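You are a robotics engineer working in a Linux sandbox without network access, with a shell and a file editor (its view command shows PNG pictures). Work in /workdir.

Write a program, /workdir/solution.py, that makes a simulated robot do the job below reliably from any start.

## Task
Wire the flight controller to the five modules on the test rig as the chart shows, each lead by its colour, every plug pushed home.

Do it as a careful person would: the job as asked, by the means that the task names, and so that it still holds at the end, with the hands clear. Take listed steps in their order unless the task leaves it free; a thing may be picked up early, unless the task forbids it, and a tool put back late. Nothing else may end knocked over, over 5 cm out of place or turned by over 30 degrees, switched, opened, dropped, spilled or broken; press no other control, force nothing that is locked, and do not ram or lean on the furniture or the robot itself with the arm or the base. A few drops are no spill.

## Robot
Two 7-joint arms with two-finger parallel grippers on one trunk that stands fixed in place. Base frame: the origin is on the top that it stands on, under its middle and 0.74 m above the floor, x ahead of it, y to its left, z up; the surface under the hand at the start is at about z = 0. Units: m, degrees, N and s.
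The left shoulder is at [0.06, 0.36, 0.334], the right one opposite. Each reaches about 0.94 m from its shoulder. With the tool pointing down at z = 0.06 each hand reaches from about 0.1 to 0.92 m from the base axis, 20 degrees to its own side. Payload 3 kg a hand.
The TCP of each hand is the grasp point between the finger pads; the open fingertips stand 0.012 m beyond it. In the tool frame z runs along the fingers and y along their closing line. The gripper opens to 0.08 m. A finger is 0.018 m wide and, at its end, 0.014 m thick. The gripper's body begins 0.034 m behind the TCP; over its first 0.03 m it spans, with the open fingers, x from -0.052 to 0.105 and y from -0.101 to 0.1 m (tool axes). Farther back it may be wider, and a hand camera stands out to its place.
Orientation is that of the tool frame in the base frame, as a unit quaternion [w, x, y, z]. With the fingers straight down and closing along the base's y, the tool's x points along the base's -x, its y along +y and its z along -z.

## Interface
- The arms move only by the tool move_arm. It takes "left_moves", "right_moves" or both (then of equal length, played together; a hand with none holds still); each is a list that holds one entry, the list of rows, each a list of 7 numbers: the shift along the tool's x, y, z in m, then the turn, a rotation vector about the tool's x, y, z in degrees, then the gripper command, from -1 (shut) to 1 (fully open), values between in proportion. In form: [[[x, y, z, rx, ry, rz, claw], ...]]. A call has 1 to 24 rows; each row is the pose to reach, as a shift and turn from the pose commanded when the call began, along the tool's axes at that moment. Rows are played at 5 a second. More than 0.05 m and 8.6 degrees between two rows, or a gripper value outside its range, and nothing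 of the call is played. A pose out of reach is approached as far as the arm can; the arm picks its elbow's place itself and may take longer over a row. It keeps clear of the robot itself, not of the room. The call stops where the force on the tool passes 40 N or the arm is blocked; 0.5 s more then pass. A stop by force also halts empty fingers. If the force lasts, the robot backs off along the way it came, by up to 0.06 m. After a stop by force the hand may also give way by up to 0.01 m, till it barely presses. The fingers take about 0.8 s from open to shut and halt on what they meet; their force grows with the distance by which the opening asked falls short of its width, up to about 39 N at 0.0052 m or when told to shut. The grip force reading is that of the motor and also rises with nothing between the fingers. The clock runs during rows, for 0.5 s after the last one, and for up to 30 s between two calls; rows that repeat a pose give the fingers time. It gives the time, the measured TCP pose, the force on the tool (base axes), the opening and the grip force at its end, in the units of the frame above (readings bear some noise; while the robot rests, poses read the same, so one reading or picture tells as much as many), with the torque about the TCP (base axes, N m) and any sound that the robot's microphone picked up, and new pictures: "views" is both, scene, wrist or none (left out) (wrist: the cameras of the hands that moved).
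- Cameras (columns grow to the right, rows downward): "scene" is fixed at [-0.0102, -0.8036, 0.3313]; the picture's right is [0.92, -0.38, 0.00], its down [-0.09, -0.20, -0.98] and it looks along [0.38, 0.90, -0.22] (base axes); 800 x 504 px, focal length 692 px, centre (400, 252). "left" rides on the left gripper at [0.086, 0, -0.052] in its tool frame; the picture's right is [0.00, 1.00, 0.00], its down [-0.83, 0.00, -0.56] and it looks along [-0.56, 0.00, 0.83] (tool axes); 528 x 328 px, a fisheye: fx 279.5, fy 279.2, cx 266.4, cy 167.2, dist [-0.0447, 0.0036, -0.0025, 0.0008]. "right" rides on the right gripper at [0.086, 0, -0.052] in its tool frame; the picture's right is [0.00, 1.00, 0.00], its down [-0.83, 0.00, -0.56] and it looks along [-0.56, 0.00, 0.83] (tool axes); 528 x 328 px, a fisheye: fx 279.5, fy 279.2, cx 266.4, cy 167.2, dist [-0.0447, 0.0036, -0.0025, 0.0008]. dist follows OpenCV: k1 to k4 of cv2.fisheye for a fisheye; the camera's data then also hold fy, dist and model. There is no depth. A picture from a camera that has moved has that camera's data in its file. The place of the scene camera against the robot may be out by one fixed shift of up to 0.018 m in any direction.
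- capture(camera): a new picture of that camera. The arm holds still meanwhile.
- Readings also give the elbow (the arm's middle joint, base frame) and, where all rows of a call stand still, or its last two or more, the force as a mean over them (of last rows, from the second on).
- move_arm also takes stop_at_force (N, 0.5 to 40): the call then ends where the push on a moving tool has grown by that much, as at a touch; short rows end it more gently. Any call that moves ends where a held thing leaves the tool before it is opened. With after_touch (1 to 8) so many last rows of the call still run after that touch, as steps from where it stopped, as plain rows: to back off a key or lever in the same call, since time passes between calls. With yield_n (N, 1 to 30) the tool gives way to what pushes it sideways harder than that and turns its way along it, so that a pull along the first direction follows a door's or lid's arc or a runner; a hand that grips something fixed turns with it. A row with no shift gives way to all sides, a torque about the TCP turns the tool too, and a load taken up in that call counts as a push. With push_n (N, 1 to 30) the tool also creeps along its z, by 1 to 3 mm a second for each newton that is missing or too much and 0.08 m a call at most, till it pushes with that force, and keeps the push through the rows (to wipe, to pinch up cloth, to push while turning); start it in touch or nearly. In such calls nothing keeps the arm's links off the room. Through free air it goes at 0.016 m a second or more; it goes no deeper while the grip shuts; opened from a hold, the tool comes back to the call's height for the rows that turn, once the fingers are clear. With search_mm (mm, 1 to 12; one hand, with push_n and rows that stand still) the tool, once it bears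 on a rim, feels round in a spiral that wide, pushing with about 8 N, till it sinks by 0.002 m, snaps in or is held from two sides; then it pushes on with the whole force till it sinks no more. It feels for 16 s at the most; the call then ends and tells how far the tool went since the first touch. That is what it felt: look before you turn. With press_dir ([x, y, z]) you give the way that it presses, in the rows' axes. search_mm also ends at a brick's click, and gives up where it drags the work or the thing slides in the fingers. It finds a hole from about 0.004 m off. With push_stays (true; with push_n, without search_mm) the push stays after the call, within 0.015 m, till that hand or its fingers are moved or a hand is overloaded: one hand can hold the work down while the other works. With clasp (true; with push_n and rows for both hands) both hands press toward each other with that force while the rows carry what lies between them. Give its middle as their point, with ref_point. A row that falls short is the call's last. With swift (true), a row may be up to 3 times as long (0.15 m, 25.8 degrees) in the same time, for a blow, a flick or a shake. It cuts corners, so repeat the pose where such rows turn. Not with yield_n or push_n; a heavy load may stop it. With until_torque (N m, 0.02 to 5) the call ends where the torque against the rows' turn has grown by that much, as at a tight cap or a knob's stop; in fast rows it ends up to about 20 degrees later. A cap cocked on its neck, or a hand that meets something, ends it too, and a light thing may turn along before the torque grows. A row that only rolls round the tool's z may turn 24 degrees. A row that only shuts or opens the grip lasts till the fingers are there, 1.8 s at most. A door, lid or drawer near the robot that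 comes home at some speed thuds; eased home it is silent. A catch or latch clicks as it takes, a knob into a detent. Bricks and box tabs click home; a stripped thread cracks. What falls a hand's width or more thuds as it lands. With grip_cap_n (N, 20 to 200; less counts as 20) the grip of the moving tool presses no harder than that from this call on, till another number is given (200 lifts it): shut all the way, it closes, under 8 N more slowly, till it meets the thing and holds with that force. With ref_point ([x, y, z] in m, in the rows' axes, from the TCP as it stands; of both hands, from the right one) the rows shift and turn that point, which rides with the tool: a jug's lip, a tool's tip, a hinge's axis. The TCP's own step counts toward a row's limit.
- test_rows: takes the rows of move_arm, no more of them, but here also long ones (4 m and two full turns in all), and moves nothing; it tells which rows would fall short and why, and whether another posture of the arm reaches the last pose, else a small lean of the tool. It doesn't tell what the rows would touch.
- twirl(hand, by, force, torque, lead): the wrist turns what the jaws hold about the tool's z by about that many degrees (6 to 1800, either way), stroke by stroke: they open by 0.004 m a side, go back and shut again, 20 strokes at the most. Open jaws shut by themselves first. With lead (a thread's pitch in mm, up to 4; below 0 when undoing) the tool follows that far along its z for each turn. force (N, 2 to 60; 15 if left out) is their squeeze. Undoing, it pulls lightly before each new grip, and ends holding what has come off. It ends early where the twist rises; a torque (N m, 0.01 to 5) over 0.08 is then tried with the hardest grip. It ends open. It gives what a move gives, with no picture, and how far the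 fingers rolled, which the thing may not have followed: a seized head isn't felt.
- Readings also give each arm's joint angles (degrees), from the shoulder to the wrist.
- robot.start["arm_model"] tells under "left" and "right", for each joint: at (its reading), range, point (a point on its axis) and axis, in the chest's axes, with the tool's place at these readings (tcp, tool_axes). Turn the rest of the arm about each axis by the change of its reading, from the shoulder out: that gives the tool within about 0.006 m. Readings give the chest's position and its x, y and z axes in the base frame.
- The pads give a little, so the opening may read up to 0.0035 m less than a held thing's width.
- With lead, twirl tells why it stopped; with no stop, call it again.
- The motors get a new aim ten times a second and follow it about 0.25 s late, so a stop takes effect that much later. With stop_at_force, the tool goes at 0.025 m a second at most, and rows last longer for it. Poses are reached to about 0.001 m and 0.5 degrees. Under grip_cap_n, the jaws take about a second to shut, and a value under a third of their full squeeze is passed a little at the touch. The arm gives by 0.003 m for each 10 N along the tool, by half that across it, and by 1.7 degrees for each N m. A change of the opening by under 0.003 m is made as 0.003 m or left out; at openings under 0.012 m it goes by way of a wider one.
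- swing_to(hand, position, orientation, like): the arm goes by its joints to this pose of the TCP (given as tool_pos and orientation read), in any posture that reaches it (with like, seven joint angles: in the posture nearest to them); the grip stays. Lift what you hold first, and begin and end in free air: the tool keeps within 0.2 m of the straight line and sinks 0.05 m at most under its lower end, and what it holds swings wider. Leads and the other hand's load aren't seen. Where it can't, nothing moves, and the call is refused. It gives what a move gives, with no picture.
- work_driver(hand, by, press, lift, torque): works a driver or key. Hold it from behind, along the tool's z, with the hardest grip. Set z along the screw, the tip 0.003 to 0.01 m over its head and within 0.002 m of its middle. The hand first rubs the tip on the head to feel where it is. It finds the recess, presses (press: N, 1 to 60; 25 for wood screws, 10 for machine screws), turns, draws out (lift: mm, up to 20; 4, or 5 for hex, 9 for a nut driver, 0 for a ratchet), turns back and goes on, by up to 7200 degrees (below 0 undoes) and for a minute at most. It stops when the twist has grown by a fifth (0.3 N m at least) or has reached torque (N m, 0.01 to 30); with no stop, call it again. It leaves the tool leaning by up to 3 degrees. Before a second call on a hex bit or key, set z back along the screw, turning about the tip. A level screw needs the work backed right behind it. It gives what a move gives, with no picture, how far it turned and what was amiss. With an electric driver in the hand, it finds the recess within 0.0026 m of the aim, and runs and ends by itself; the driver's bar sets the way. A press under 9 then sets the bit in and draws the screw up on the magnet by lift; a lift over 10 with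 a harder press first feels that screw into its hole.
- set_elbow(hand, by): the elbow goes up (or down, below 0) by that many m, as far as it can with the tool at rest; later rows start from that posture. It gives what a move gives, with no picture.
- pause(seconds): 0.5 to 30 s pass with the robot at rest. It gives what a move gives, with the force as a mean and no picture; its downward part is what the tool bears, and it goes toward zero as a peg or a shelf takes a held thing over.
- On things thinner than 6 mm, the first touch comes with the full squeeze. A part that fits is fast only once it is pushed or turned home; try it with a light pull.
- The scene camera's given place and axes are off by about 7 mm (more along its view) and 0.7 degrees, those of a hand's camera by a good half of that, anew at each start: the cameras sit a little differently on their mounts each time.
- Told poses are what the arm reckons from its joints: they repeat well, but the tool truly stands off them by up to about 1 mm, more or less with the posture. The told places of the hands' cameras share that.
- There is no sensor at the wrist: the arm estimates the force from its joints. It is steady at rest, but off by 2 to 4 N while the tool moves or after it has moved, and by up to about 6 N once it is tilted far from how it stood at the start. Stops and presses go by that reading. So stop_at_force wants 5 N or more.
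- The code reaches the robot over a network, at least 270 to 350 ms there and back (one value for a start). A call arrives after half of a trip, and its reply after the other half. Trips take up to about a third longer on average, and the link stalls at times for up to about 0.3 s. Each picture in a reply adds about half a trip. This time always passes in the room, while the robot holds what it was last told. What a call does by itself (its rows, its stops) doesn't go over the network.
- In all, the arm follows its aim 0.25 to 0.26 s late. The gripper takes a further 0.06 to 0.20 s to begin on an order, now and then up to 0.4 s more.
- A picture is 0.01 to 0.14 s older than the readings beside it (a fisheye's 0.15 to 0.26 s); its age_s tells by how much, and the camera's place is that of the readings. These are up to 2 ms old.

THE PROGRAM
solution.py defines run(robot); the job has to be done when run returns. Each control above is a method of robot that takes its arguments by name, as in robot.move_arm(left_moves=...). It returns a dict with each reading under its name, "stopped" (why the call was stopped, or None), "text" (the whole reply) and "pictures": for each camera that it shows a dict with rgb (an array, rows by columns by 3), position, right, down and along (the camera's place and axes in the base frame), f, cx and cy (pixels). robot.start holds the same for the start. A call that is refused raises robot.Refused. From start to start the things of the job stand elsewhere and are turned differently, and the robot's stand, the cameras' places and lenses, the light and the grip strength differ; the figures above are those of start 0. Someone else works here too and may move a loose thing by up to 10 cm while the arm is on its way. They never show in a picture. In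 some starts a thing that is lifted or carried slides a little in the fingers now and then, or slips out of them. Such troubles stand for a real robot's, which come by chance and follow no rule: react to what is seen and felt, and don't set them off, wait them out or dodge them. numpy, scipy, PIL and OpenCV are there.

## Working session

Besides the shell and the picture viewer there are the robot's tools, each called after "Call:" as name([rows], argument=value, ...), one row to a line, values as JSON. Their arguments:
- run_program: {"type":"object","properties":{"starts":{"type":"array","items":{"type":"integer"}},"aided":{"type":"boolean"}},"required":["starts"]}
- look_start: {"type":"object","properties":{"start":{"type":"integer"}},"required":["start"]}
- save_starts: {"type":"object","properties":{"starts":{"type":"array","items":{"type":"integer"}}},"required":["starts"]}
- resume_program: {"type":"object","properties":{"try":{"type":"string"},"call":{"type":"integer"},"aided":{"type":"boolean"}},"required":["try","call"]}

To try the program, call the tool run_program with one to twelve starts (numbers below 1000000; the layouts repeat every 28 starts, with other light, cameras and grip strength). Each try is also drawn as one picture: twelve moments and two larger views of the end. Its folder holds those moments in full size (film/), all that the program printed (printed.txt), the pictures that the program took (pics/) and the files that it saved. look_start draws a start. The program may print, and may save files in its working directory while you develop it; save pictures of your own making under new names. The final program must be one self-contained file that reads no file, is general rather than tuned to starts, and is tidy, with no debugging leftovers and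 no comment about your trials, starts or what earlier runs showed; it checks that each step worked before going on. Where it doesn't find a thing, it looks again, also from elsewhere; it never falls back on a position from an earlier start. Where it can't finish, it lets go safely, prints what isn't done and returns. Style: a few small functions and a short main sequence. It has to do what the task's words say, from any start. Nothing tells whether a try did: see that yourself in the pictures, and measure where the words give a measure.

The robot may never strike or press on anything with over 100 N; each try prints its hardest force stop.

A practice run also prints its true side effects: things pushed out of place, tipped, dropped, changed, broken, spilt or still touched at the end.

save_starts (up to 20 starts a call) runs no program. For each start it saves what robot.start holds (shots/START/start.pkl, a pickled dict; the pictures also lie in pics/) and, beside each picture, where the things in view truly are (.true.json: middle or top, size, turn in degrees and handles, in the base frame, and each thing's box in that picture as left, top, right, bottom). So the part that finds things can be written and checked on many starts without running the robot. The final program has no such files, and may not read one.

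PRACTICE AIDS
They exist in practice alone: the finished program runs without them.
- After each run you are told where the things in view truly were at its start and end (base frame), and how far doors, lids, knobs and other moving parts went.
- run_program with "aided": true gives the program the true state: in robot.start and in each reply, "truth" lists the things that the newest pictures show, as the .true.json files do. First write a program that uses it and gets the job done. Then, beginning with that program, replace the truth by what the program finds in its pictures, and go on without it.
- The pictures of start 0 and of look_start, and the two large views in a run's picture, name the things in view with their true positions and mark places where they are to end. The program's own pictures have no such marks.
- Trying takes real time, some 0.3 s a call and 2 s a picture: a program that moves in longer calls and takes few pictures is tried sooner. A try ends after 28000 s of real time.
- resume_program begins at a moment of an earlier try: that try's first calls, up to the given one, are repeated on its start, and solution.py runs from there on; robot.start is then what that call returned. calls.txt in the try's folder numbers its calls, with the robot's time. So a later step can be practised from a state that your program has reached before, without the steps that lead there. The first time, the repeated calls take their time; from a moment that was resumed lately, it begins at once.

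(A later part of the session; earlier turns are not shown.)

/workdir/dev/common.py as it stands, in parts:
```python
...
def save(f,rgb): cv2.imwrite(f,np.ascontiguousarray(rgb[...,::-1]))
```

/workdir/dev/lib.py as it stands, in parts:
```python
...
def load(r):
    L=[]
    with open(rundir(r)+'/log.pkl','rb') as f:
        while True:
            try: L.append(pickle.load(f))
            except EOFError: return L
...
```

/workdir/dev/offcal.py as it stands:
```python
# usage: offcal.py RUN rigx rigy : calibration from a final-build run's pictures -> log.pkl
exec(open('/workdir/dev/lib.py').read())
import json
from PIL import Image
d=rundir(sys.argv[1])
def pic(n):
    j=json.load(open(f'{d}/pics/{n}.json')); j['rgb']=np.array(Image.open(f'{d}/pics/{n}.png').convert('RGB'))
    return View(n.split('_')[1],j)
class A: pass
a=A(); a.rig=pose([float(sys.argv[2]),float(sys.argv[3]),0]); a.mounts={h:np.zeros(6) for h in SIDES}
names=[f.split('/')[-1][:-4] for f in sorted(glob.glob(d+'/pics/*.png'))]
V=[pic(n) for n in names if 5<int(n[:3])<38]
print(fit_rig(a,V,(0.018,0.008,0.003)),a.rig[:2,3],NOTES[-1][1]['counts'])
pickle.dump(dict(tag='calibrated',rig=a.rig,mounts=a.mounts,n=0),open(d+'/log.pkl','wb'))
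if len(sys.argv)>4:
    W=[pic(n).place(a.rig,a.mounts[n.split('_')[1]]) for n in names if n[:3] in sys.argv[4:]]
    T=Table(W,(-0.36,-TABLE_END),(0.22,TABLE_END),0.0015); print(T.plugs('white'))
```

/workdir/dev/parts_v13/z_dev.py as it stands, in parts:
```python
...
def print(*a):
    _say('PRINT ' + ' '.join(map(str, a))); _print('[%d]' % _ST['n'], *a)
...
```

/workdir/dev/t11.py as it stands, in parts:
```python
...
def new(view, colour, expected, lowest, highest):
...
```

```bash
cd /workdir && sed -n 280,460p dev/parts/d_hand.py; awk '$2>330 && $2<700' runs/049_start315/calls.txt | awk '{printf "%s:%s:%s  ", $1,$2,substr($4,1,2)}'; ls runs/049_start315/pics | grep png | sed -n 55,140p | tr '\n' ' '
```

```text
def rakes(table, plug, seated):
    """Ways to draw a lead that lies along the rig away from it: the trouble and the poses."""
    across = np.linspace(-0.015, 0.015, 13)
    foot, lane = grid(np.linspace(-0.01, 0.01, 9), across), grid(np.arange(-0.1, 0, 0.003), across)
    for (count, place), tilt, gap in product(
            enumerate(table.cord(plug)), (0, 12, 22), (0.016, 0.022)):
        behind = place._replace(x=place.x + gap, heading=0)
        start = grasp_pose(behind, Grasp(None, tilt, 0), 0.001, 0.003)
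        if place.x > -0.12 and 45 < abs(place.heading) < 135 and clear_of_rig(start, seated):
            cost = (0.3 + 0.02 * count + 0.005 * tilt + 8 * table.clutter(behind, foot)
                    + 8 * table.clutter(behind, lane, other_than(plug.colour)))
            yield cost, [above(start), start, moved(start, [-0.075, 0, 0])]


def rake(arms, hand, poses):
    note("rake", start=poses[1][:3, 3])  # DEV
    close_on(arms, hand, *poses[1:], 0)


# ---------------------------------------------------------------- pushing a plug in

GIVE = 0.0002  # metres that the hand is shifted to shed a newton of load


def fit_held(view, colour, expected):
    """A held plug's frame, from its black sleeve and its far top edge, or None."""
    back = find_sleeve(view, colour, expected, -0.009, 0.009)
    if back is None:
        return None
    plugs = [expected @ pose(back, 0, pitch) @ pose([HALF_LENGTH, 0, 0])
             for pitch in np.arange(-45, 45, 0.2)]
    plugs = [plug for plug in plugs if (view.camera - plug)[:3, 3] @ plug[:3, 2] > HALF_HEIGHT]
    heights = HALF_HEIGHT + np.array([-0.0012, -0.0004, 0.0004, 0.0012])
    edge = grid((HALF_LENGTH,), np.linspace(-0.005, 0.005, 9), heights)
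    places = np.array([apply(plug, edge) for plug in plugs]).reshape(-1, 9, 4, 3)
    steps = [np.diff(view.sample(channel, places[:, :, 1:3]))[..., 0].mean(1)
             for channel in cv2.split(view.rgb)]
    inside, _, _, outside = view.sample(body_mask(view, colour), places).mean(1).T
    edges = np.linalg.norm(steps, axis=0) * np.minimum.accumulate(inside) * (1 - outside) ** 2
    note("held", back=back[1:] * 1000, pitch=lean(np.linalg.inv(expected) @ plugs[edges.argmax()]), edge=edges.max(), views=[view], colour=colour, expected=expected)  # DEV
    return plugs[edges.argmax()] if edges.max() >= 0.03 else None


def holding(held, place):
    """The hand's pose that puts the plug level with its tip at place."""
    return pose(np.subtract(place, [TIP, 0, 0])) @ np.linalg.inv(held)


def tip_depth(arms, hand, held):
    return apply(arms.at(hand) @ held, [TIP, 0, 0])[0]


def lean(held):
    return np.degrees(np.arcsin(held[2, 0]))


def check_lean(held, colour, index):
    if not SOCKETS[index].tilt <= lean(held) < 33:
        raise Setback(f"the {colour} plug sits at a bad angle in the fingers")


def sight(arms, hand, colour, index, held):
    """Sees plug and socket in one picture; gives the plug's frame in the hand and the hole."""
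    seen = None
    for drop in (0.0015, 0, 0.003):
        low = socket_place(index) - [0.017, 0, 0.0005 * lean(held) + drop]
        view, = arms.look({hand: holding(held, low)}, step=0.008)
        if not holds_plug(arms, hand):
            raise Setback("the plug slipped out of the fingers")
        seen = fit_held(view, colour, arms.at(hand) @ held)
        hole = find_socket(view, socket_place(index), 0.004)
        note("sight", hole=None if hole is None else (hole - socket_place(index)) * 1000, hand=hand, seen=seen)  # DEV
        if seen is not None:
            held = np.linalg.inv(arms.at(hand)) @ seen
            check_lean(held, colour, index)
            if hole is not None:
                return held, hole
    return held, socket_place(index)


def feel(arms, hand, index, held):
    """Touches the wall beside the socket with the tip, to learn how far that stands out."""
    wall = socket_place(index) + [0, 0.0045, 0]
    arms.move({hand: holding(held, wall - [0.014, 0, 0])}, step=0.005)
    touched = not arms.shift(hand, [0.023, 0, 0], step=0.001, stop_at_force=6)
    depth = tip_depth(arms, hand, held)
    note("feel", touched=touched, depth=depth * 1000)  # DEV
    arms.shift(hand, [-0.012, 0, 0], step=0.004)
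    if not touched or depth > 0.006:
        raise Setback("the plug has slid back in the fingers")
    return held @ pose([-depth, 0, 0])


def push(arms, hand, held, hole):
    """Lines the plug up and pushes it in step by step; tells whether it snapped home."""
    before = holding(held, hole - [0.003, 0, 0])
    arms.move({hand: holding(held, hole - [0.009, 0, 0])}, step=0.005)
    for _ in range(2):
        arms.move({hand: before}, step=0.003, rest=1)
        if np.linalg.norm((arms.at(hand) - before)[1:3, 3]) < 0.0004:
            break
    return press(arms, hand, held, 0.006, 34)


def press(arms, hand, held, first, firm):
    """Pushes the plug on step by step, up to firm newtons and giving way sideways;
    tells whether it snapped home."""
    free, latched = arms.force(hand), arms.latched
    for step in (first, *[0.0025] * 12):
        arms.shift(hand, [step, *(arms.force(hand) - free)[1:] * GIVE], step=0.001)
        depth = tip_depth(arms, hand, held)
        force = free[0] - arms.force(hand)[0]
        note("push", depth=depth * 1000, force=arms.force(hand) - free, snap=arms.latched > latched)  # DEV
        enough = 17 if arms.latched > latched or depth < 0.002 else firm
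        if force > enough or arms.reading["stopped"]:
            break
    for _ in range(2):
        arms.shift(hand, (arms.force(hand) - free) * GIVE, step=0.003)
        note("relax", force=arms.force(hand) - free)  # DEV
    return arms.latched > latched


def plug_in(arms, hand, colour, index, held):
    """Aims the held plug at the socket and pushes, a little off the aim if it meets the rim.
    A plug that sticks part of the way in may have a cord before it and is taken out."""
    for attempt, nudge in enumerate(((0, 0), (0, 0), (0, -1), (0, 1), (1, 0), (-1, 0))):
        seen, hole = sight(arms, hand, colour, index, held)
        if attempt or abs(apply(np.linalg.inv(held) @ seen, [TIP, 0, 0])[2]) > 0.002:
            seen, hole = sight(arms, hand, colour, index, feel(arms, hand, index, seen))
        held = seen
        if push(arms, hand, held, hole + np.array([0, *nudge]) * 0.0013):
            arms.grip(hand, 0.025)
            return
        stuck = tip_depth(arms, hand, held) > 0.003
        arms.shift(hand, [-0.018, 0, 0], step=0.003)
        if stuck:
            break
    raise Setback(f"the {colour} plug did not go into {SOCKETS[index].name}")


86:330.6:mo  87:332.4:mo  88:336.5:mo  89:337.6:mo  90:339.4:mo  91:343.5:sw  92:346.4:sw  93:349.1:mo  94:352.9:mo  95:356.0:mo  96:360.1:sw  97:362.6:sw  98:365.1:mo  99:365.9:te  100:368.7:mo  101:370.4:mo  102:372.8:mo  103:374.4:mo  104:376.5:mo  105:379.8:mo  106:382.5:mo  107:384.0:mo  108:386.0:mo  109:387.3:mo  110:388.3:mo  111:390.4:mo  112:393.0:sw  113:395.0:sw  114:397.6:mo  115:401.4:mo  116:404.5:mo  117:409.1:sw  118:412.0:sw  119:414.5:mo  120:415.2:te  121:417.0:mo  122:418.9:mo  123:421.4:mo  124:423.1:mo  125:425.2:mo  126:428.4:mo  127:431.1:mo  128:447.9:mo  129:466.7:mo  130:470.0:mo  131:475.9:mo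  132:480.8:mo  133:488.1:mo  134:492.3:mo  135:494.9:mo  136:497.7:mo  137:499.6:mo  138:501.4:mo  139:505.4:mo  140:506.5:mo  141:508.5:mo  142:511.1:sw  143:513.0:sw  144:515.6:mo  145:519.5:mo  146:522.5:mo  147:527.9:sw  148:530.0:sw  149:532.5:mo  150:533.2:te  151:536.4:mo  152:537.6:mo  153:540.0:mo  154:541.7:mo  155:544.8:mo  156:546.7:mo  157:548.8:mo  158:550.4:mo  159:552.3:mo  160:555.1:mo  161:556.1:mo  162:559.0:mo  163:561.5:sw  164:564.3:sw  165:567.0:mo  166:570.8:mo  167:573.8:mo  168:578.3:sw  169:581.3:sw  170:583.8:mo  171:584.5:te  172:588.2:mo  173:589.5:mo  174:591.8:mo  175:593.5:mo  176:596.5:mo  177:598.6:mo  178:600.7:mo  179:602.6:mo  180:604.9:mo  181:606.5:mo  182:608.4:mo  183:610.0:mo  184:611.0:mo  185:614.7:mo  186:616.7:sw  187:618.5:sw  188:621.2:mo  189:625.1:mo  190:628.2:mo  191:634.3:sw  192:636.3:sw  193:638.8:mo  194:639.4:te  195:641.4:mo  196:644.0:mo  197:646.5:mo  198:648.2:mo  199:650.3:mo  200:653.4:mo  201:656.1:mo  202:658.4:mo  203:660.4:mo  204:662.3:mo  205:663.4:mo  206:665.2:mo  207:666.6:sw  208:668.9:sw  209:671.5:mo  210:675.5:mo  211:678.5:mo  212:684.1:sw  213:685.7:sw  214:688.1:mo  215:688.8:te  216:691.1:mo  217:692.9:mo  218:695.4:mo  219:697.1:mo  220:699.0:mo  1067_right.png 1070_right.png 1087_left.png 1087_right.png 1088_left.png 1088_right.png 1089_left.png 1089_right.png 1092_left.png 1113_left.png 1113_right.png 1114_left.png 1114_right.png 1115_left.png 1115_right.png 1118_right.png 1122_left.png 1122_right.png 1123_left.png 1123_right.png 1124_left.png 1124_right.png 1127_right.png 1146_left.png 1146_right.png 1147_left.png 1147_right.png 1148_left.png 1148_right.png 1151_left.png 1154_left.png 1162_left.png 1182_left.png 1182_right.png 1183_left.png 1183_right.png 1184_left.png 1184_right.png 1187_left.png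 1191_left.png 1191_right.png 1192_left.png 1192_right.png 1193_left.png 1193_right.png 1196_left.png 1200_left.png 1200_right.png 1201_left.png 1201_right.png 1203_left.png 1203_right.png 1206_left.png 1210_left.png 1210_right.png 1211_left.png 1211_right.png 1212_left.png 1212_right.png 1215_left.png 1219_left.png 1219_right.png 1220_left.png 1220_right.png 1221_left.png 1221_right.png 1224_left.png 1228_left.png 1228_right.png 1229_left.png 1229_right.png 1230_left.png 1230_right.png 1233_left.png 1237_left.png 1237_right.png 1238_left.png 1238_right.png 1239_left.png 1239_right.png 1242_left.png 1246_left.png 1246_right.png 1247_left.png 1247_right.png 1248_left.png 
```

```bash
cd /workdir && cp solution.py dev/solution_v13_final.py && python3 dev/offcal.py 049_start315 0.465 -0.15; python3 -c "
from PIL import Image
import glob,os
d='runs/049_start315/pics/'
ns=[f for f in sorted(glob.glob(d+'*.png'),key=lambda f:int(os.path.basename(f).split('_')[0])) if 75<int(os.path.basename(f).split('_')[0])<330]
print([os.path.basename(n) for n in ns])
import collections
c=collections.Counter(os.path.basename(n).split('_')[0] for n in ns)
one=[n for n in ns if c[os.path.basename(n).split('_')[0]]==1][:12]
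print(one)
from PIL import ImageDraw
o=Image.new('RGB',(528*3,328*4))
for k,n in enumerate(one):
    i=Image.open(n).convert('RGB'); ImageDraw.Draw(i).text((5,5),os.path.basename(n),fill=(255,255,0)); o.paste(i,((k%3)*528,(k//3)*328))
o.save('/tmp/c315.png')
"; cat dev/x_tip.py; cat dev/x_lift.py | head -40
```

```text
True [ 0.46 -0.15] Counter({'left': 36, 'right': 35})
['088_left.png', '088_right.png', '089_right.png', '089_left.png', '090_right.png', '090_left.png', '094_right.png', '125_right.png', '125_left.png', '126_left.png', '126_right.png', '127_left.png', '127_right.png', '131_left.png', '148_left.png', '148_right.png', '150_left.png', '150_right.png', '151_right.png', '151_left.png', '154_left.png', '183_right.png', '183_left.png', '184_left.png', '184_right.png', '185_right.png', '185_left.png', '189_left.png', '206_right.png', '206_left.png', '207_left.png', '207_right.png', '208_right.png', '208_left.png', '211_left.png', '230_right.png', '230_left.png', '232_right.png', '232_left.png', '233_left.png', '233_right.png', '236_right.png', '253_left.png', '253_right.png', '254_left.png', '254_right.png', '255_right.png', '255_left.png', '258_right.png', '286_left.png', '286_right.png', '287_right.png', '287_left.png', '288_left.png', '288_right.png', '291_left.png', '294_left.png', '312_left.png', '312_right.png', '313_left.png', '313_right.png', '314_left.png', '314_right.png', '318_right.png', '321_right.png']
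['runs/049_start315/pics/094_right.png', 'runs/049_start315/pics/131_left.png', 'runs/049_start315/pics/154_left.png', 'runs/049_start315/pics/189_left.png', 'runs/049_start315/pics/211_left.png', 'runs/049_start315/pics/236_right.png', 'runs/049_start315/pics/258_right.png', 'runs/049_start315/pics/291_left.png', 'runs/049_start315/pics/294_left.png', 'runs/049_start315/pics/318_right.png', 'runs/049_start315/pics/321_right.png']
def run(robot):
    arms = resumed(robot); h = 'left'; c = 'green'
    plug = Plug(c, -0.120, -0.162, -72)
    for side in (-1, -1, 1, 1, 1, -1):
        table, outs = survey(arms, WIRING, 0)
        plug = Planner(arms, table, WIRING, {1}).loose[c][0]
        plug, table = look_closely(arms, h, plug)
        _print('before', _f(plug), plug_truth(arms, c, h))
        try: pick(arms, plug, Grasp(h, 12, 0), table, set())
        except Setback as e: pass
        _print(' width', arms.width(h))
        tip_over(arms, h, plug, side)
        _print(' side', side, plug_truth(arms, c, h))
        let_go(arms, h)
        _print(' after', plug_truth(arms, c, h))
def swing(arms, hand, goal):
    side, place = SIDES[hand], arms.rig @ goal
    dx, dy = apply(place, [0, 0, -0.2])[:2] - [0.06, 0.36 * side]
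    turn = -side * np.degrees(np.arctan2(dy, dx)); yaw = np.degrees(np.arctan2(-place[0, 1], place[1, 1]))
    t = arms.reading['clock']
    arms.keep(arms.robot.swing_to(hand=hand, position=place[:3, 3].tolist(), orientation=np.roll(Rotation.from_matrix(place[:3, :3]).as_quat(), 1).tolist(),
        like=[turn, -10, 0, 125, 0, 60, turn + side * yaw]))
    _print('swing', hand, np.round(arms.reading[hand + '_joint angles']), 'dt %.1f' % (arms.reading['clock'] - t), arms.reading['stopped'])
def run(robot):
    arms = resumed(robot); h = 'left'
    def J(tag): _print(_ST['n'], tag, np.round(arms.reading[h + '_joint angles']).astype(int), np.round(arms.at(h)[:3, 3], 3), plug_truth(arms, 'blue'))
    swing(arms, 'right', tool([-0.1, -0.55, 0.3]))
    swing(arms, h, tool([-0.1, 0.166, 0.22]))
    plug, table = look_closely(arms, h, Plug('blue', -0.158, 0.166, 7))
    held = pick(arms, plug, Grasp(h, 12, 0), table, set())
    J('picked')
    arms.move({h: tool([-0.15, 0.16, 0.08], 0, 12)}); 
    arms.move({h: tool([-0.15, 0.2, 0.3], 0, 12)}); J('half')
    arms.move({h: tool([-0.15, 0.25, 0.47], 0, 12)}); J('up'); arms.robot.pause(seconds=2); J('rest')
    # diagonal landing
    for (x, y), yaw, end in (((-0.15, 0.3), -50, (-0.06, 0.065)), ((-0.15, 0.3), -70, (-0.06, 0.065)), ((-0.27, 0.5), 0, (0.1, 0.5)), ((-0.1, 0.3), -150, (-0.06, 0.065))):
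        d = pose([0, 0, 0], yaw)[:3, 0]; at = np.array([x, y, 0])
        arms.move({h: tool(at + 0.06 * d + [0, 0, 0.47], yaw, 12)}); arms.robot.pause(seconds=2); J('over %s %s %s' % (x, y, yaw))
        arms.move({h: tool(at + 0.06 * d + [0, 0, 0.40], yaw, 12)}, step=0.02); J(' 40')
        arms.move({h: tool(at + 0.12 * d + [0, 0, 0.34], yaw, 12)}, step=0.02); J(' 34')
        arms.move({h: tool(at + 0.17 * d + [0, 0, 0.27], yaw, 12)}, step=0.02); J(' 27')
        if yaw < -100: arms.move({h: tool([-0.2, 0.13, 0.17], -75, 12)}, step=0.02)
        arms.move({h: tool([*end, 0.075], 0, 12)}, step=0.02); J(' end')
        arms.move({h: tool([x + 0.02, y - 0.03, 0.38], 0, 12)})
        arms.move({h: tool([x + 0.02, y - 0.03, 0.47], 0, 12)})
```

View /tmp/c315.png

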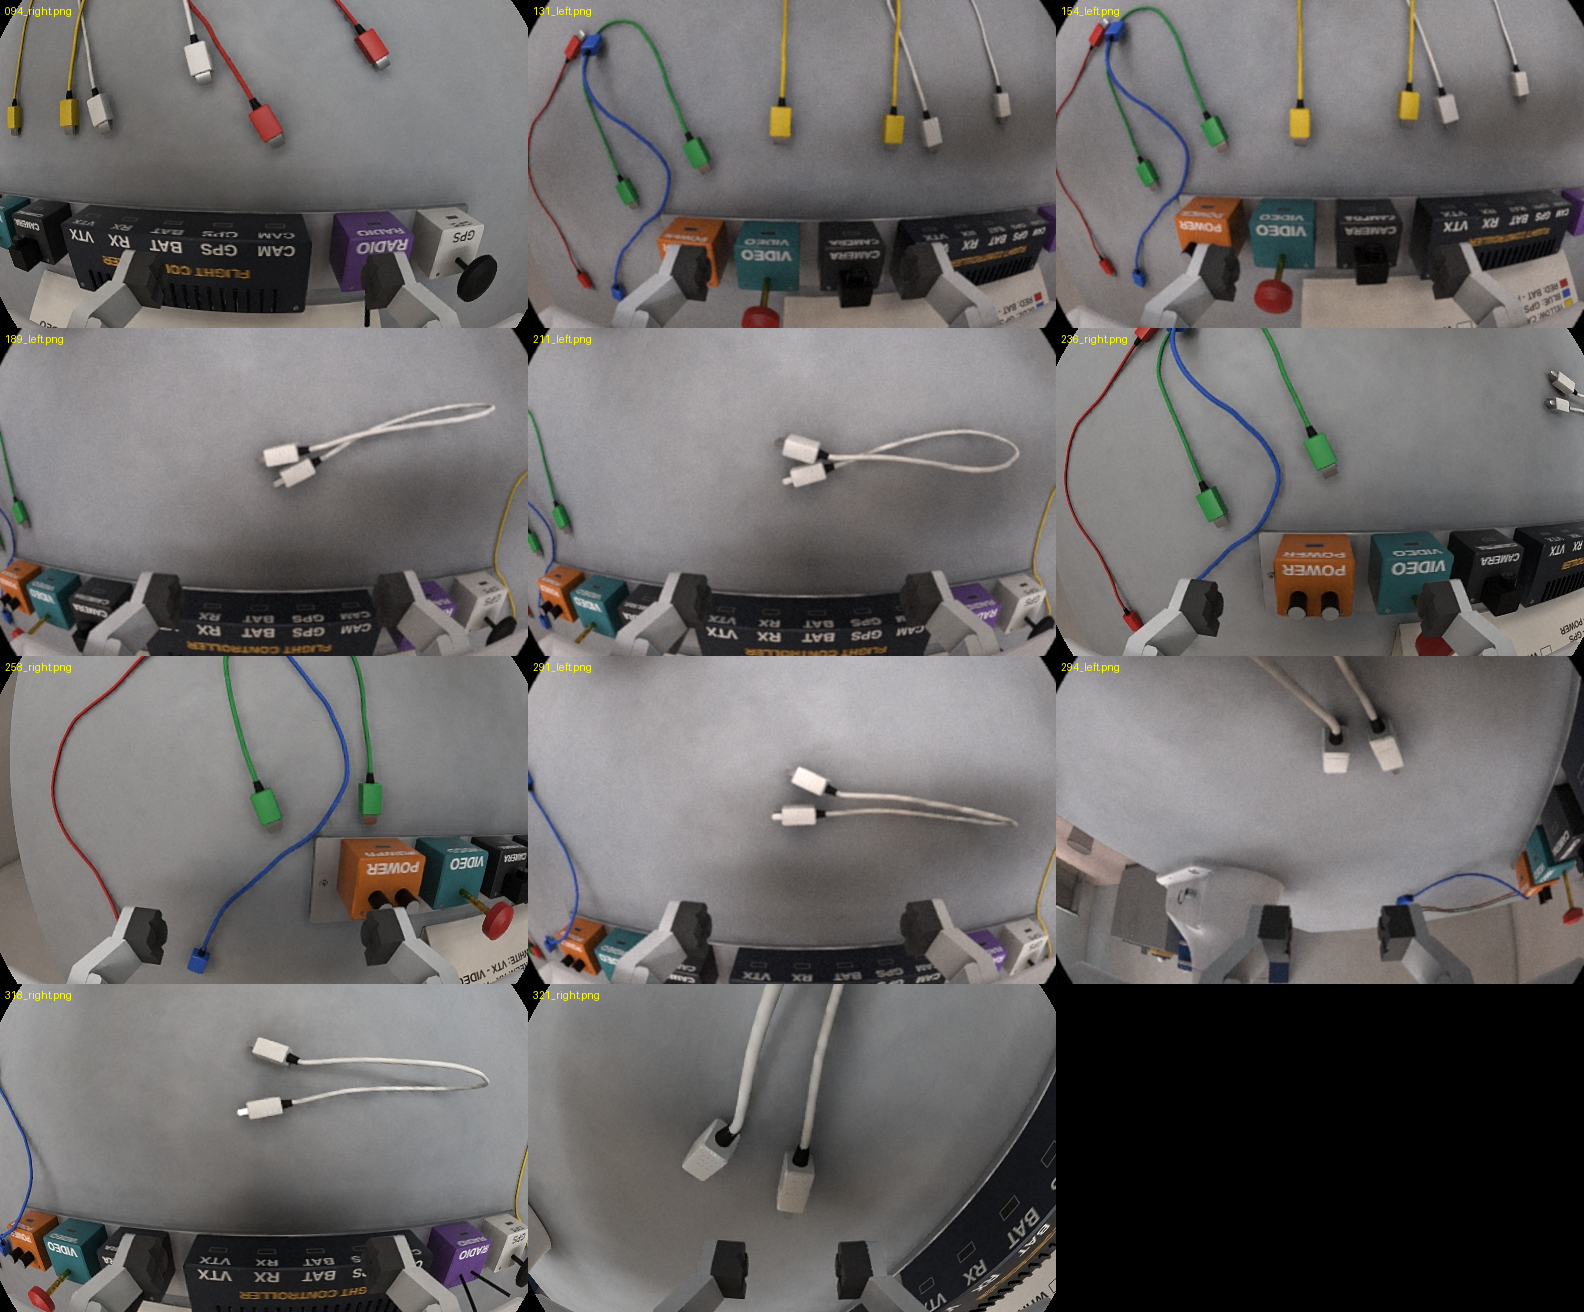

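```bash
cd /workdir && grep -n "^HALF\|^TIP\|^RIG_END\|^SOCKET_Z\|^TABLE_END" dev/parts/a_base.py dev/parts/c_table.py dev/parts/b_arms.py; for r in runs/03[0-9]_* runs/04[0149]_*; do n=$(grep -c "did not close on the .* plug" $r/printed.txt 2>/dev/null); [ "$n" != 0 ] && echo -n "$(basename $r):$n "; done; echo; ls -d runs/03[0-9]_* runs/04[0149]_* | wc -l; cat runs/0[34]*/notes.txt 2>/dev/null | grep gripped | sed -E 's/.*width:([^ ]+).*/\1/' | awk '{printf "%d\n", $1*1000+0.5}' | sort -n | uniq -c | tr '\n' ';'; echo; cat runs/04[0149]_*/printed.txt | sed -E 's/^\[[0-9]+\] //; s/(white|red|green|blue|yellow)/C/' | grep -v "^clock" | sort | uniq -c | sort -rn
```

```text
dev/parts/a_base.py:30:SOCKET_Z = 0.036
dev/parts/a_base.py:31:RIG_END = 0.33
dev/parts/a_base.py:32:TABLE_END = 0.685
dev/parts/a_base.py:35:HALF_LENGTH, HALF_HEIGHT = 0.013, 0.007
dev/parts/a_base.py:36:TIP = 0.023
030_start144:1 030_start154:2 030_start158:4 033_start160:1 033_start161:1 033_start165:6 033_start170:1 033_start172:1 033_start181:1 033_start182:3 033_start184:1 033_start187:2 034_start165:2 037_start172:1 039_start193:1 039_start197:3 039_start209:1 040_start229:1 040_start249:1 041_start254:1 041_start265:1 041_start266:2 041_start268:1 041_start272:3 044_start273:4 044_start274:2 044_start278:2 044_start282:1 044_start293:5 044_start305:2 049_start315:13 049_start317:9 049_start321:4 049_start324:1 049_start325:2 049_start335:3 
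91
      4 0;      2 2;      1 3;     19 13;      2 14;    904 17;      7 18;      1 19;      2 20;      3 21;
     58 Trying again: the fingers did not close on the C plug's sides.
     46 All five leads are plugged in and pushed home.
     15 Trying again: the C lead offers no hold.
     14 Trying again: the C plug sits at a bad angle in the fingers.
      9 Trying again: the hand did not get to where the lead goes.
      7 Trying again: the fingers did not close on the cord.
      7 Trying again: the C plug is no longer where it was.
      4 Trying again: something was in the way of the fingers.
      3 Trying again: the plug has slid back in the fingers.
      2 Trying again: the lead slipped out of the fingers.
      2 Trying again: the C plug did not go into POWER.
      1 Not plugged in: VTX.
      1 Not plugged in: VTX, VIDEO.
      1 Not checked for being home: GPS module, RADIO, CAM, GPS, BAT, RX, CAMERA, VIDEO, POWER.
      1 Not checked for being home: GPS module, RADIO, CAM, GPS, BAT, RX, CAMERA, POWER.
```

```bash
cd /workdir && cat dev/parts/b_arms.py | sed -n 1,200p
```

```text
# ---------------------------------------------------------------- arms

class Arms:
    """Moves the hands in the rig's frame and keeps the newest readings."""

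    def __init__(self, robot):
        self.robot, self.reading = robot, robot.start
        self.rig = np.eye(4)
        self.mounts = {hand: np.zeros(6) for hand in SIDES}
        self.openings = {hand: 0.08 for hand in SIDES}
        self.latched = 0

    def keep(self, reading):
        """Takes a new reading and counts the plugs heard to snap home or pop out."""
        self.reading = reading
        sounds = " ".join(line for line in reading["text"].splitlines() if line.startswith("heard"))
        self.latched += sounds.count("snap") - sounds.count("pop")

    def at(self, hand):
        turn = Rotation.from_quat(np.roll(self.reading[hand + "_orientation"], -1))
        return np.linalg.inv(self.rig) @ frame(self.reading[hand + "_tool_pos"], turn.as_matrix())

    def force(self, hand):
        return self.reading[hand + "_ft_force"] @ self.rig[:3, :3]

    def width(self, hand):
        return self.reading[hand + "_grip_width"]

    def moves(self, rows):
        return {hand + "_moves": [[[*map(float, row), self.openings[hand] / 0.04 - 1]
                                   for row in rows[hand]]] for hand in rows}

    def play(self, rows, views="none", **options):
        """Plays rows of shifts and turns; tells whether they ran to their end."""
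        self.keep(self.robot.move_arm(**self.moves(rows), views=views, **options))
        return not self.reading["stopped"]

    def move(self, goals, step=0.04, rest=0, **options):
        """Takes hands to their goals along straight lines; tells whether they got there."""
        for _ in range(6):
            ways = {hand: row_between(self.at(hand), goal) for hand, goal in goals.items()}
            count = int(max(max(np.linalg.norm(way[:3]) / step, np.linalg.norm(way[3:]) / 8)
                            for way in ways.values())) + 1
            shares = np.minimum(np.arange(1, count + rest + 1) / count, 1)[:24, None]
            if not self.play({hand: shares * way for hand, way in ways.items()}, **options):
                return False
            if shares[-1] == 1:
                break
        misses = [row_between(self.at(hand), goal) for hand, goal in goals.items()]
        return all(np.linalg.norm(m[:3]) < 0.012 and np.linalg.norm(m[3:]) < 3 for m in misses)

    def shift(self, hand, way, step=0.02, rest=0, **options):
        """Shifts the hand's commanded pose, whatever presses on it."""
        row = np.r_[way @ self.at(hand)[:3, :3], 0, 0, 0]
        count = int(np.linalg.norm(way) / step) + 1
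        shares = np.minimum(np.arange(1, count + rest + 1) / count, 1)[:, None]
        return self.play({hand: shares * row}, **options)

    def grip(self, hand, opening):
        self.openings[hand] = opening
        self.play({hand: np.zeros((4, 6))})

    def look(self, goals, **options):
        """Moves the hands, lets them settle and gives their cameras' views."""
        self.move(goals, rest=3, views="wrist", **options)
        return [View(hand, self.reading["pictures"][hand]).place(self.rig, self.mounts[hand])
                for hand in goals]

    def reaches(self, hand, poses):
        rows = [row_between(self.at(hand), goal) for goal in poses]
        return "every row is in reach" in self.robot.test_rows(**self.moves({hand: rows}))["text"]

    def foot(self, hand):
        return apply(np.linalg.inv(self.rig), SHOULDERS[hand])[:2]

    def posture(self, hand, goal):
        """For a pose: the wrist's distance from the shoulder, the first and last joint's angle."""
        place = self.rig @ goal
        way = apply(place, WRIST) - SHOULDERS[hand]
        x, y, z = way @ place[:3, :3]
        first = -SIDES[hand] * np.degrees(np.arctan2(way[1], way[0]))
        yaw = np.degrees(np.arctan2(-place[0, 1], place[1, 1]))
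        return np.hypot(np.hypot(x, y) - 0.088, z), first, first + SIDES[hand] * yaw

    def strain(self, hand, poses):
        """The trouble that the arm has with these poses: 0 where it is at ease, 6 at its limits."""
        span, _, last = np.array([self.posture(hand, goal) for goal in poses]).T
        parts = np.array([apply(goal, [[0, 0, 0], WRIST]) for goal in poses])
        room = np.linalg.norm(parts[..., :2] - self.foot(OTHER[hand]), axis=2).min(1)
        return 6 * max(0, np.max([(0.36 - span) / 0.14, (span - 0.62) / 0.09, (last - 80) / 39,
                                  (0.32 - room) / 0.12])) ** 4

    def within(self, hand, place, near):
        """The nearest place in easy reach, off the other arm and at least so far from its foot."""
        for arm, least, most in ((OTHER[hand], 0.32, np.inf), (hand, near, 0.64)):
            foot = self.foot(arm)
            distance = np.linalg.norm(place - foot)
            place = foot + (place - foot) / distance * np.clip(distance, least, most)
        return place

    def over(self, hand, x, y):
        """A pose high above the table, as near to this place as the arm is at ease."""
        return tool([*self.within(hand, (x, y), 0.42), 0.33])

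    def swing(self, hand, goal):
        """Goes to a pose high up; the arm, which winds itself up over many moves, is unwound."""
        start = self.at(hand)
        high = self.over(hand, *start[:2, 3])
        for rise in (high, frame(high[:3, 3], start[:3, :3]), at_height(start, high[2, 3])):
            if self.at(hand)[2, 3] < 0.25:
                self.move({hand: rise})
        _, first, last = self.posture(hand, goal)
        place = self.rig @ goal
        turn = np.roll(Rotation.from_matrix(place[:3, :3]).as_quat(), 1)
        try:
            self.keep(self.robot.swing_to(hand=hand, position=place[:3, 3].tolist(),
                                          orientation=turn.tolist(),
                                          like=[first, 0, 0, 125, 0, 60, last]))
        except self.robot.Refused:
            note("refused", hand=hand)  # DEV
            self.move({hand: goal})

    def step_aside(self, hand):
        aside = np.linalg.inv(self.rig) @ tool([0.34, 0.66 * SIDES[hand], 0.33])
        if np.linalg.norm((self.at(hand) - aside)[:3, 3]) > 0.03:
            self.swing(hand, aside)

    def take_turn(self, hand, x, y):
        """Brings one hand high above a place and the other out of its way."""
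        self.step_aside(OTHER[hand])
        self.swing(hand, self.over(hand, x, y))


# ---------------------------------------------------------------- the rig

def socket_place(index):
    return np.array([0, SOCKETS[index].y, SOCKET_Z])


def largest_patch(mask, least, bridge=1):
    patches, _ = ndimage.label(ndimage.binary_closing(mask > 0.5, np.ones((bridge, 1))))
    sizes = np.bincount(patches.ravel(), minlength=2)[1:]
    return patches == sizes.argmax() + 1 if sizes.max() >= least else None


def spot_module(views, colour):
    """Where on the table the module of this colour stands, roughly, or None."""
    x, y = np.meshgrid(np.arange(0.2, 0.6, 0.003), np.arange(-0.65, 0.65, 0.003))
    points = np.stack([x, y, np.full_like(x, 0.045)], -1)
    masks = [view.sample(view.mask(colour), points) * view.sees(points) for view in views]
    patch = largest_patch(max(masks, key=np.sum), 150)
    return None if patch is None else points[patch, :2].mean(0)


def spot_rig(arms, x, y):
    """Places the rig roughly by its purple RADIO and orange POWER modules, if both show."""
    arms.rig, arms.mounts = np.eye(4), {hand: np.zeros(6) for hand in SIDES}
    arms.move({hand: at_height(arms.at(hand), 0.37) for hand in SIDES})
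    radio, power = SOCKETS[1].y, SOCKETS[9].y
    views = arms.look({"left": tool([x, y + radio, 0.3]), "right": tool([x, y + power, 0.3])})
    purple, orange = spot_module(views, "purple"), spot_module(views, "orange")
    if purple is None or orange is None:
        return False
    span = purple - orange
    middle = pose([*(purple + orange) / 2, 0], np.degrees(np.arctan2(-span[0], span[1])))
    arms.rig = middle @ pose([-0.018, -(radio + power) / 2, 0])
    note("rough", views=views, place=arms.rig[:2, 3], x=x, y=y)  # DEV
    return abs(np.linalg.norm(span) - (radio - power)) < 0.03


def find_socket(view, place, reach):
    """Where a socket's hole and bright rim show on the rig's face, near place, or None."""
    cell = 0.00025
    u, v = view.pixels(place)
    scale = np.linalg.norm(view.pixels(place + cell * np.eye(3)[1:]) - (u, v), axis=1)
    if not (15 < u < 513 and 8 < v < 318) or scale.min() < 0.17:
        return None
    extra = round(reach / cell)
    y, z = np.meshgrid(np.arange(-35 - extra, 36 + extra) * cell,
                       np.arange(-19 - extra, 20 + extra) * cell)
    face = view.sample(view.rgb.mean(2), place + np.stack([0 * y, y, z], -1))
    outside = np.maximum(abs(y) - 0.0064, abs(z) - 0.00265)[extra:-extra, extra:-extra]
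    rim, wall = (ramp(outside - edge, -cell / 2, cell / 2) for edge in (0, 0.0009))
    patterns = [ndimage.gaussian_filter(rim + (shade - 1) * wall, 0.75 / scale[::-1])
                for shade in (0, 0.25, 0.5, 1)]
    match = np.max([cv2.matchTemplate(face, pattern.astype(np.float32), cv2.TM_CCOEFF_NORMED)
                    for pattern in patterns], 0)
    j, i = np.unravel_index(match.argmax(), match.shape)
    if match[j, i] < 0.75 or min(i, j) == 0 or max(i, j) == 2 * extra:
        return None
    peaks = [(a - c) / (2 * (a - 2 * b + c))
             for a, b, c in (match[j, i - 1:i + 2], match[j - 1:j + 2, i])]
    return place + np.array([0, i + peaks[0] - extra, j + peaks[1] - extra]) * cell


def fit_rig(arms, views, reaches):
    """Fits the rig's place and the way each camera sits on its hand to views of the sockets;
    tells whether enough sockets bear the fit out."""
    rough = arms.rig
```

```bash
cd /workdir && cat runs/049_start317/printed.txt; cat > dev/closeups.py <<'E'
# usage: closeups.py RUN skip count : contact sheet of single-camera pictures taken from high up
import sys,glob,os,json,collections
from PIL import Image,ImageDraw
d='/workdir/runs/'+sys.argv[1]+'/pics/'
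num=lambda f:int(os.path.basename(f).split('_')[0])
ns=sorted(glob.glob(d+'*.png'),key=num)
c=collections.Counter(map(num,ns))
one=[n for n in ns if c[num(n)]==1 and json.load(open(n[:-3]+'json'))['position'][2]>0.17 and num(n)>38]
print(len(one)); one=one[int(sys.argv[2]):][:int(sys.argv[3])]
W,H=396,246
o=Image.new('RGB',(W*4,H*((len(one)+3)//4)))
for k,n in enumerate(one):
    i=Image.open(n).convert('RGB').resize((W,H),Image.LANCZOS); ImageDraw.Draw(i).text((5,5),os.path.basename(n),fill=(255,255,0)); o.paste(i,((k%4)*W,(k//4)*H))
o.save('/tmp/c.png')
E
python3 dev/closeups.py 049_start317 3 24
```

```text
Trying again: the blue plug sits at a bad angle in the fingers.
Trying again: the blue plug sits at a bad angle in the fingers.
Trying again: the fingers did not close on the blue plug's sides.
Trying again: the fingers did not close on the blue plug's sides.
Trying again: the fingers did not close on the blue plug's sides.
Trying again: the fingers did not close on the blue plug's sides.
Trying again: the fingers did not close on the blue plug's sides.
Trying again: the fingers did not close on the blue plug's sides.
Trying again: the fingers did not close on the blue plug's sides.
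Trying again: the fingers did not close on the blue plug's sides.
Trying again: the fingers did not close on the blue plug's sides.
All five leads are plugged in and pushed home.
27
```

View /tmp/c.png

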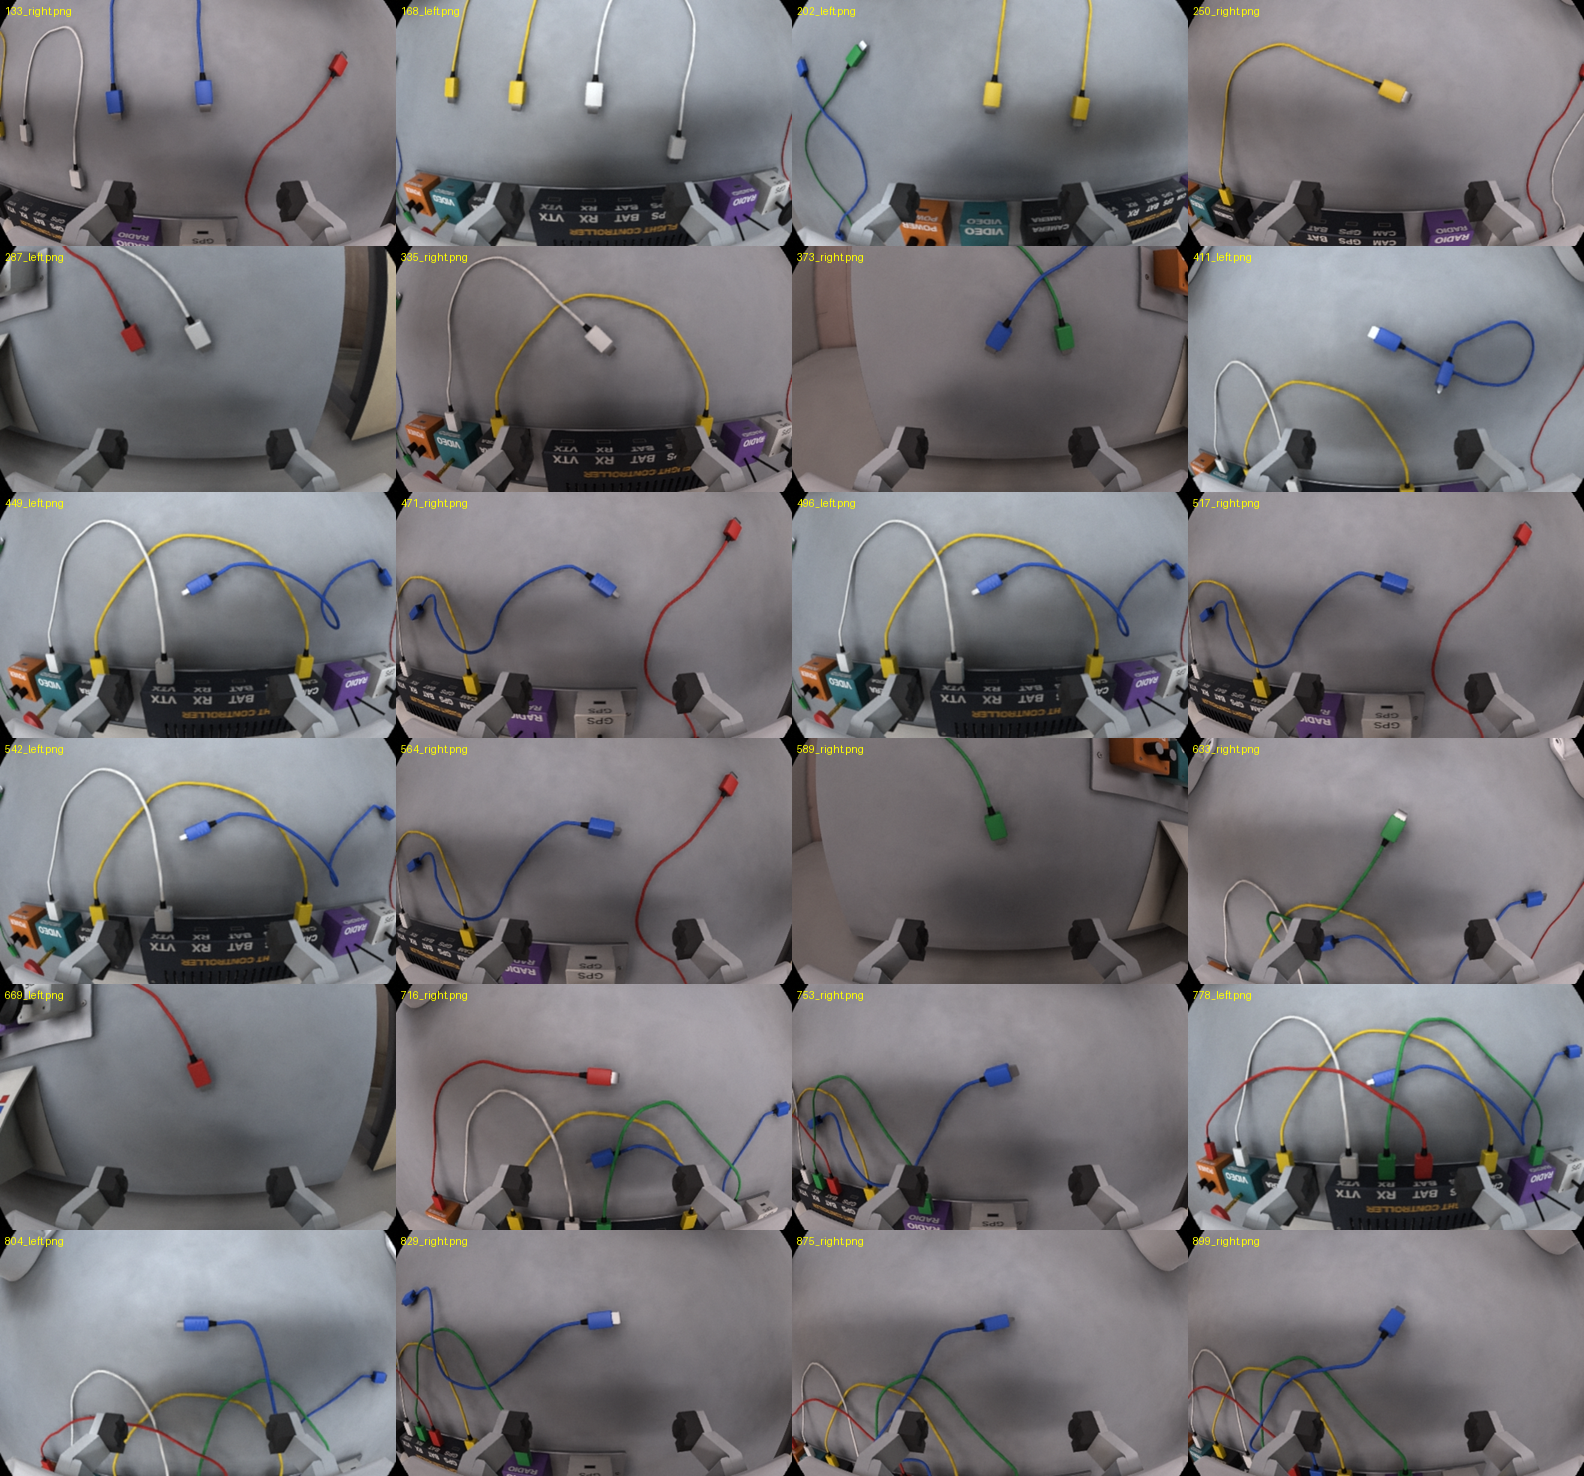

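```bash
cd /workdir && cat runs/049_start317/pics/449_left.json | head -c 900; echo; cat dev/ed.py; cat dev/x_go2.py; python3 - <<'E'
import pickle
L=pickle.load(open('/workdir/dev/lay.pkl','rb'))
print(type(L), (list(L.items())[9] if isinstance(L,dict) else L[9]) if len(str(L))<200000 else '')
E
grep -n "test_rows" runs/049_start317/calls.txt | awk '{printf "%s@%s ",$1,$2}'
```

```text
{"position": [0.3499, -0.0706, 0.23], "right": [-0.0002, 1.0, -0.0005], "down": [0.9774, 0.0004, 0.2114], "along": [0.2114, -0.0004, -0.9774], "f": 279.5, "cx": 266.4, "cy": 167.2, "fy": 279.2, "dist": [-0.0447, 0.0036, -0.0025, 0.0008], "model": "fisheye", "age_s": 0.183}
def sub(p,*pairs):
    p='/workdir/dev/parts/'+p; s=open(p).read()
    for a,b in pairs:
        assert s.count(a)==1,(p,a,s.count(a))
        s=s.replace(a,b)
    open(p,'w').write(s)
def run(robot):
    arms = resumed(robot); _ST['arms'] = arms
    seated, pressed = set(), set()
    global survey, advance
    old, old_advance, count = survey, advance, [0]
    def survey(*a):
        r = old(*a); count[0] += 1
        if count[0] == 1: arms.latched = len(r[1])
        return r
    def advance(arms, planner, colour, failed):
        if count[0] == 1 and TOW:
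            return pull_clear(arms, planner, max(planner.loose[colour], key=lambda p: p.x), 3)
        return old_advance(arms, planner, colour, failed)
    wire(arms, WIRING, seated, pressed)
    for hand in SIDES: arms.step_aside(hand)
    report(seated, pressed)
TOW = False
_db, _n = draw_back, [0]
def draw_back(*a):
    _n[0] += 1
    if _n[0] > 1: _db(*a)
<class 'dict'> (9, (0.465, np.float64(-0.05), [('yellow', -0.12000000000000005, np.float64(-0.09699999999999999), -8.0, 0.0, 0.007), ('yellow', -0.134, np.float64(-0.2), -8.0, 0.0, 0.007), ('blue', -0.16700000000000004, np.float64(0.269), 5.0, 0.0, 0.007), ('blue', -0.15700000000000003, np.float64(0.165), 5.0, 0.0, 0.007), ('red', -0.11700000000000005, np.float64(0.113), -7.0, 0.0, 0.007), ('red', -0.11300000000000004, np.float64(0.012000000000000004), -5.0, 0.0, 0.007), ('green', -0.04500000000000004, np.float64(-0.255), -26.0, 0.0, 0.007), ('green', -0.09100000000000003, np.float64(-0.34900000000000003), -26.0, 0.0, 0.007), ('white', -0.052000000000000046, np.float64(0.092), -7.0, 0.0, 0.007), ('white', -0.09200000000000003, np.float64(-0.015), -6.0, 0.0, 0.007)]))
39:39@99.9 69:69@205.9 101:101@323.8 131:131@450.1 161:161@567.0 205:205@694.9 240:240@771.2 285:285@918.6 321:321@993.0 357:357@1137.5 393:393@1256.5 414:414@1307.5 438:438@1361.4 459:459@1411.0 483:483@1465.1 504:504@1515.6 528:528@1571.3 571:571@1708.7 606:606@1792.4 652:652@1941.8 688:688@2022.2 714:714@2081.0 738:738@2146.8 762:762@2203.0 807:807@2333.0 831:831@2389.1 
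```

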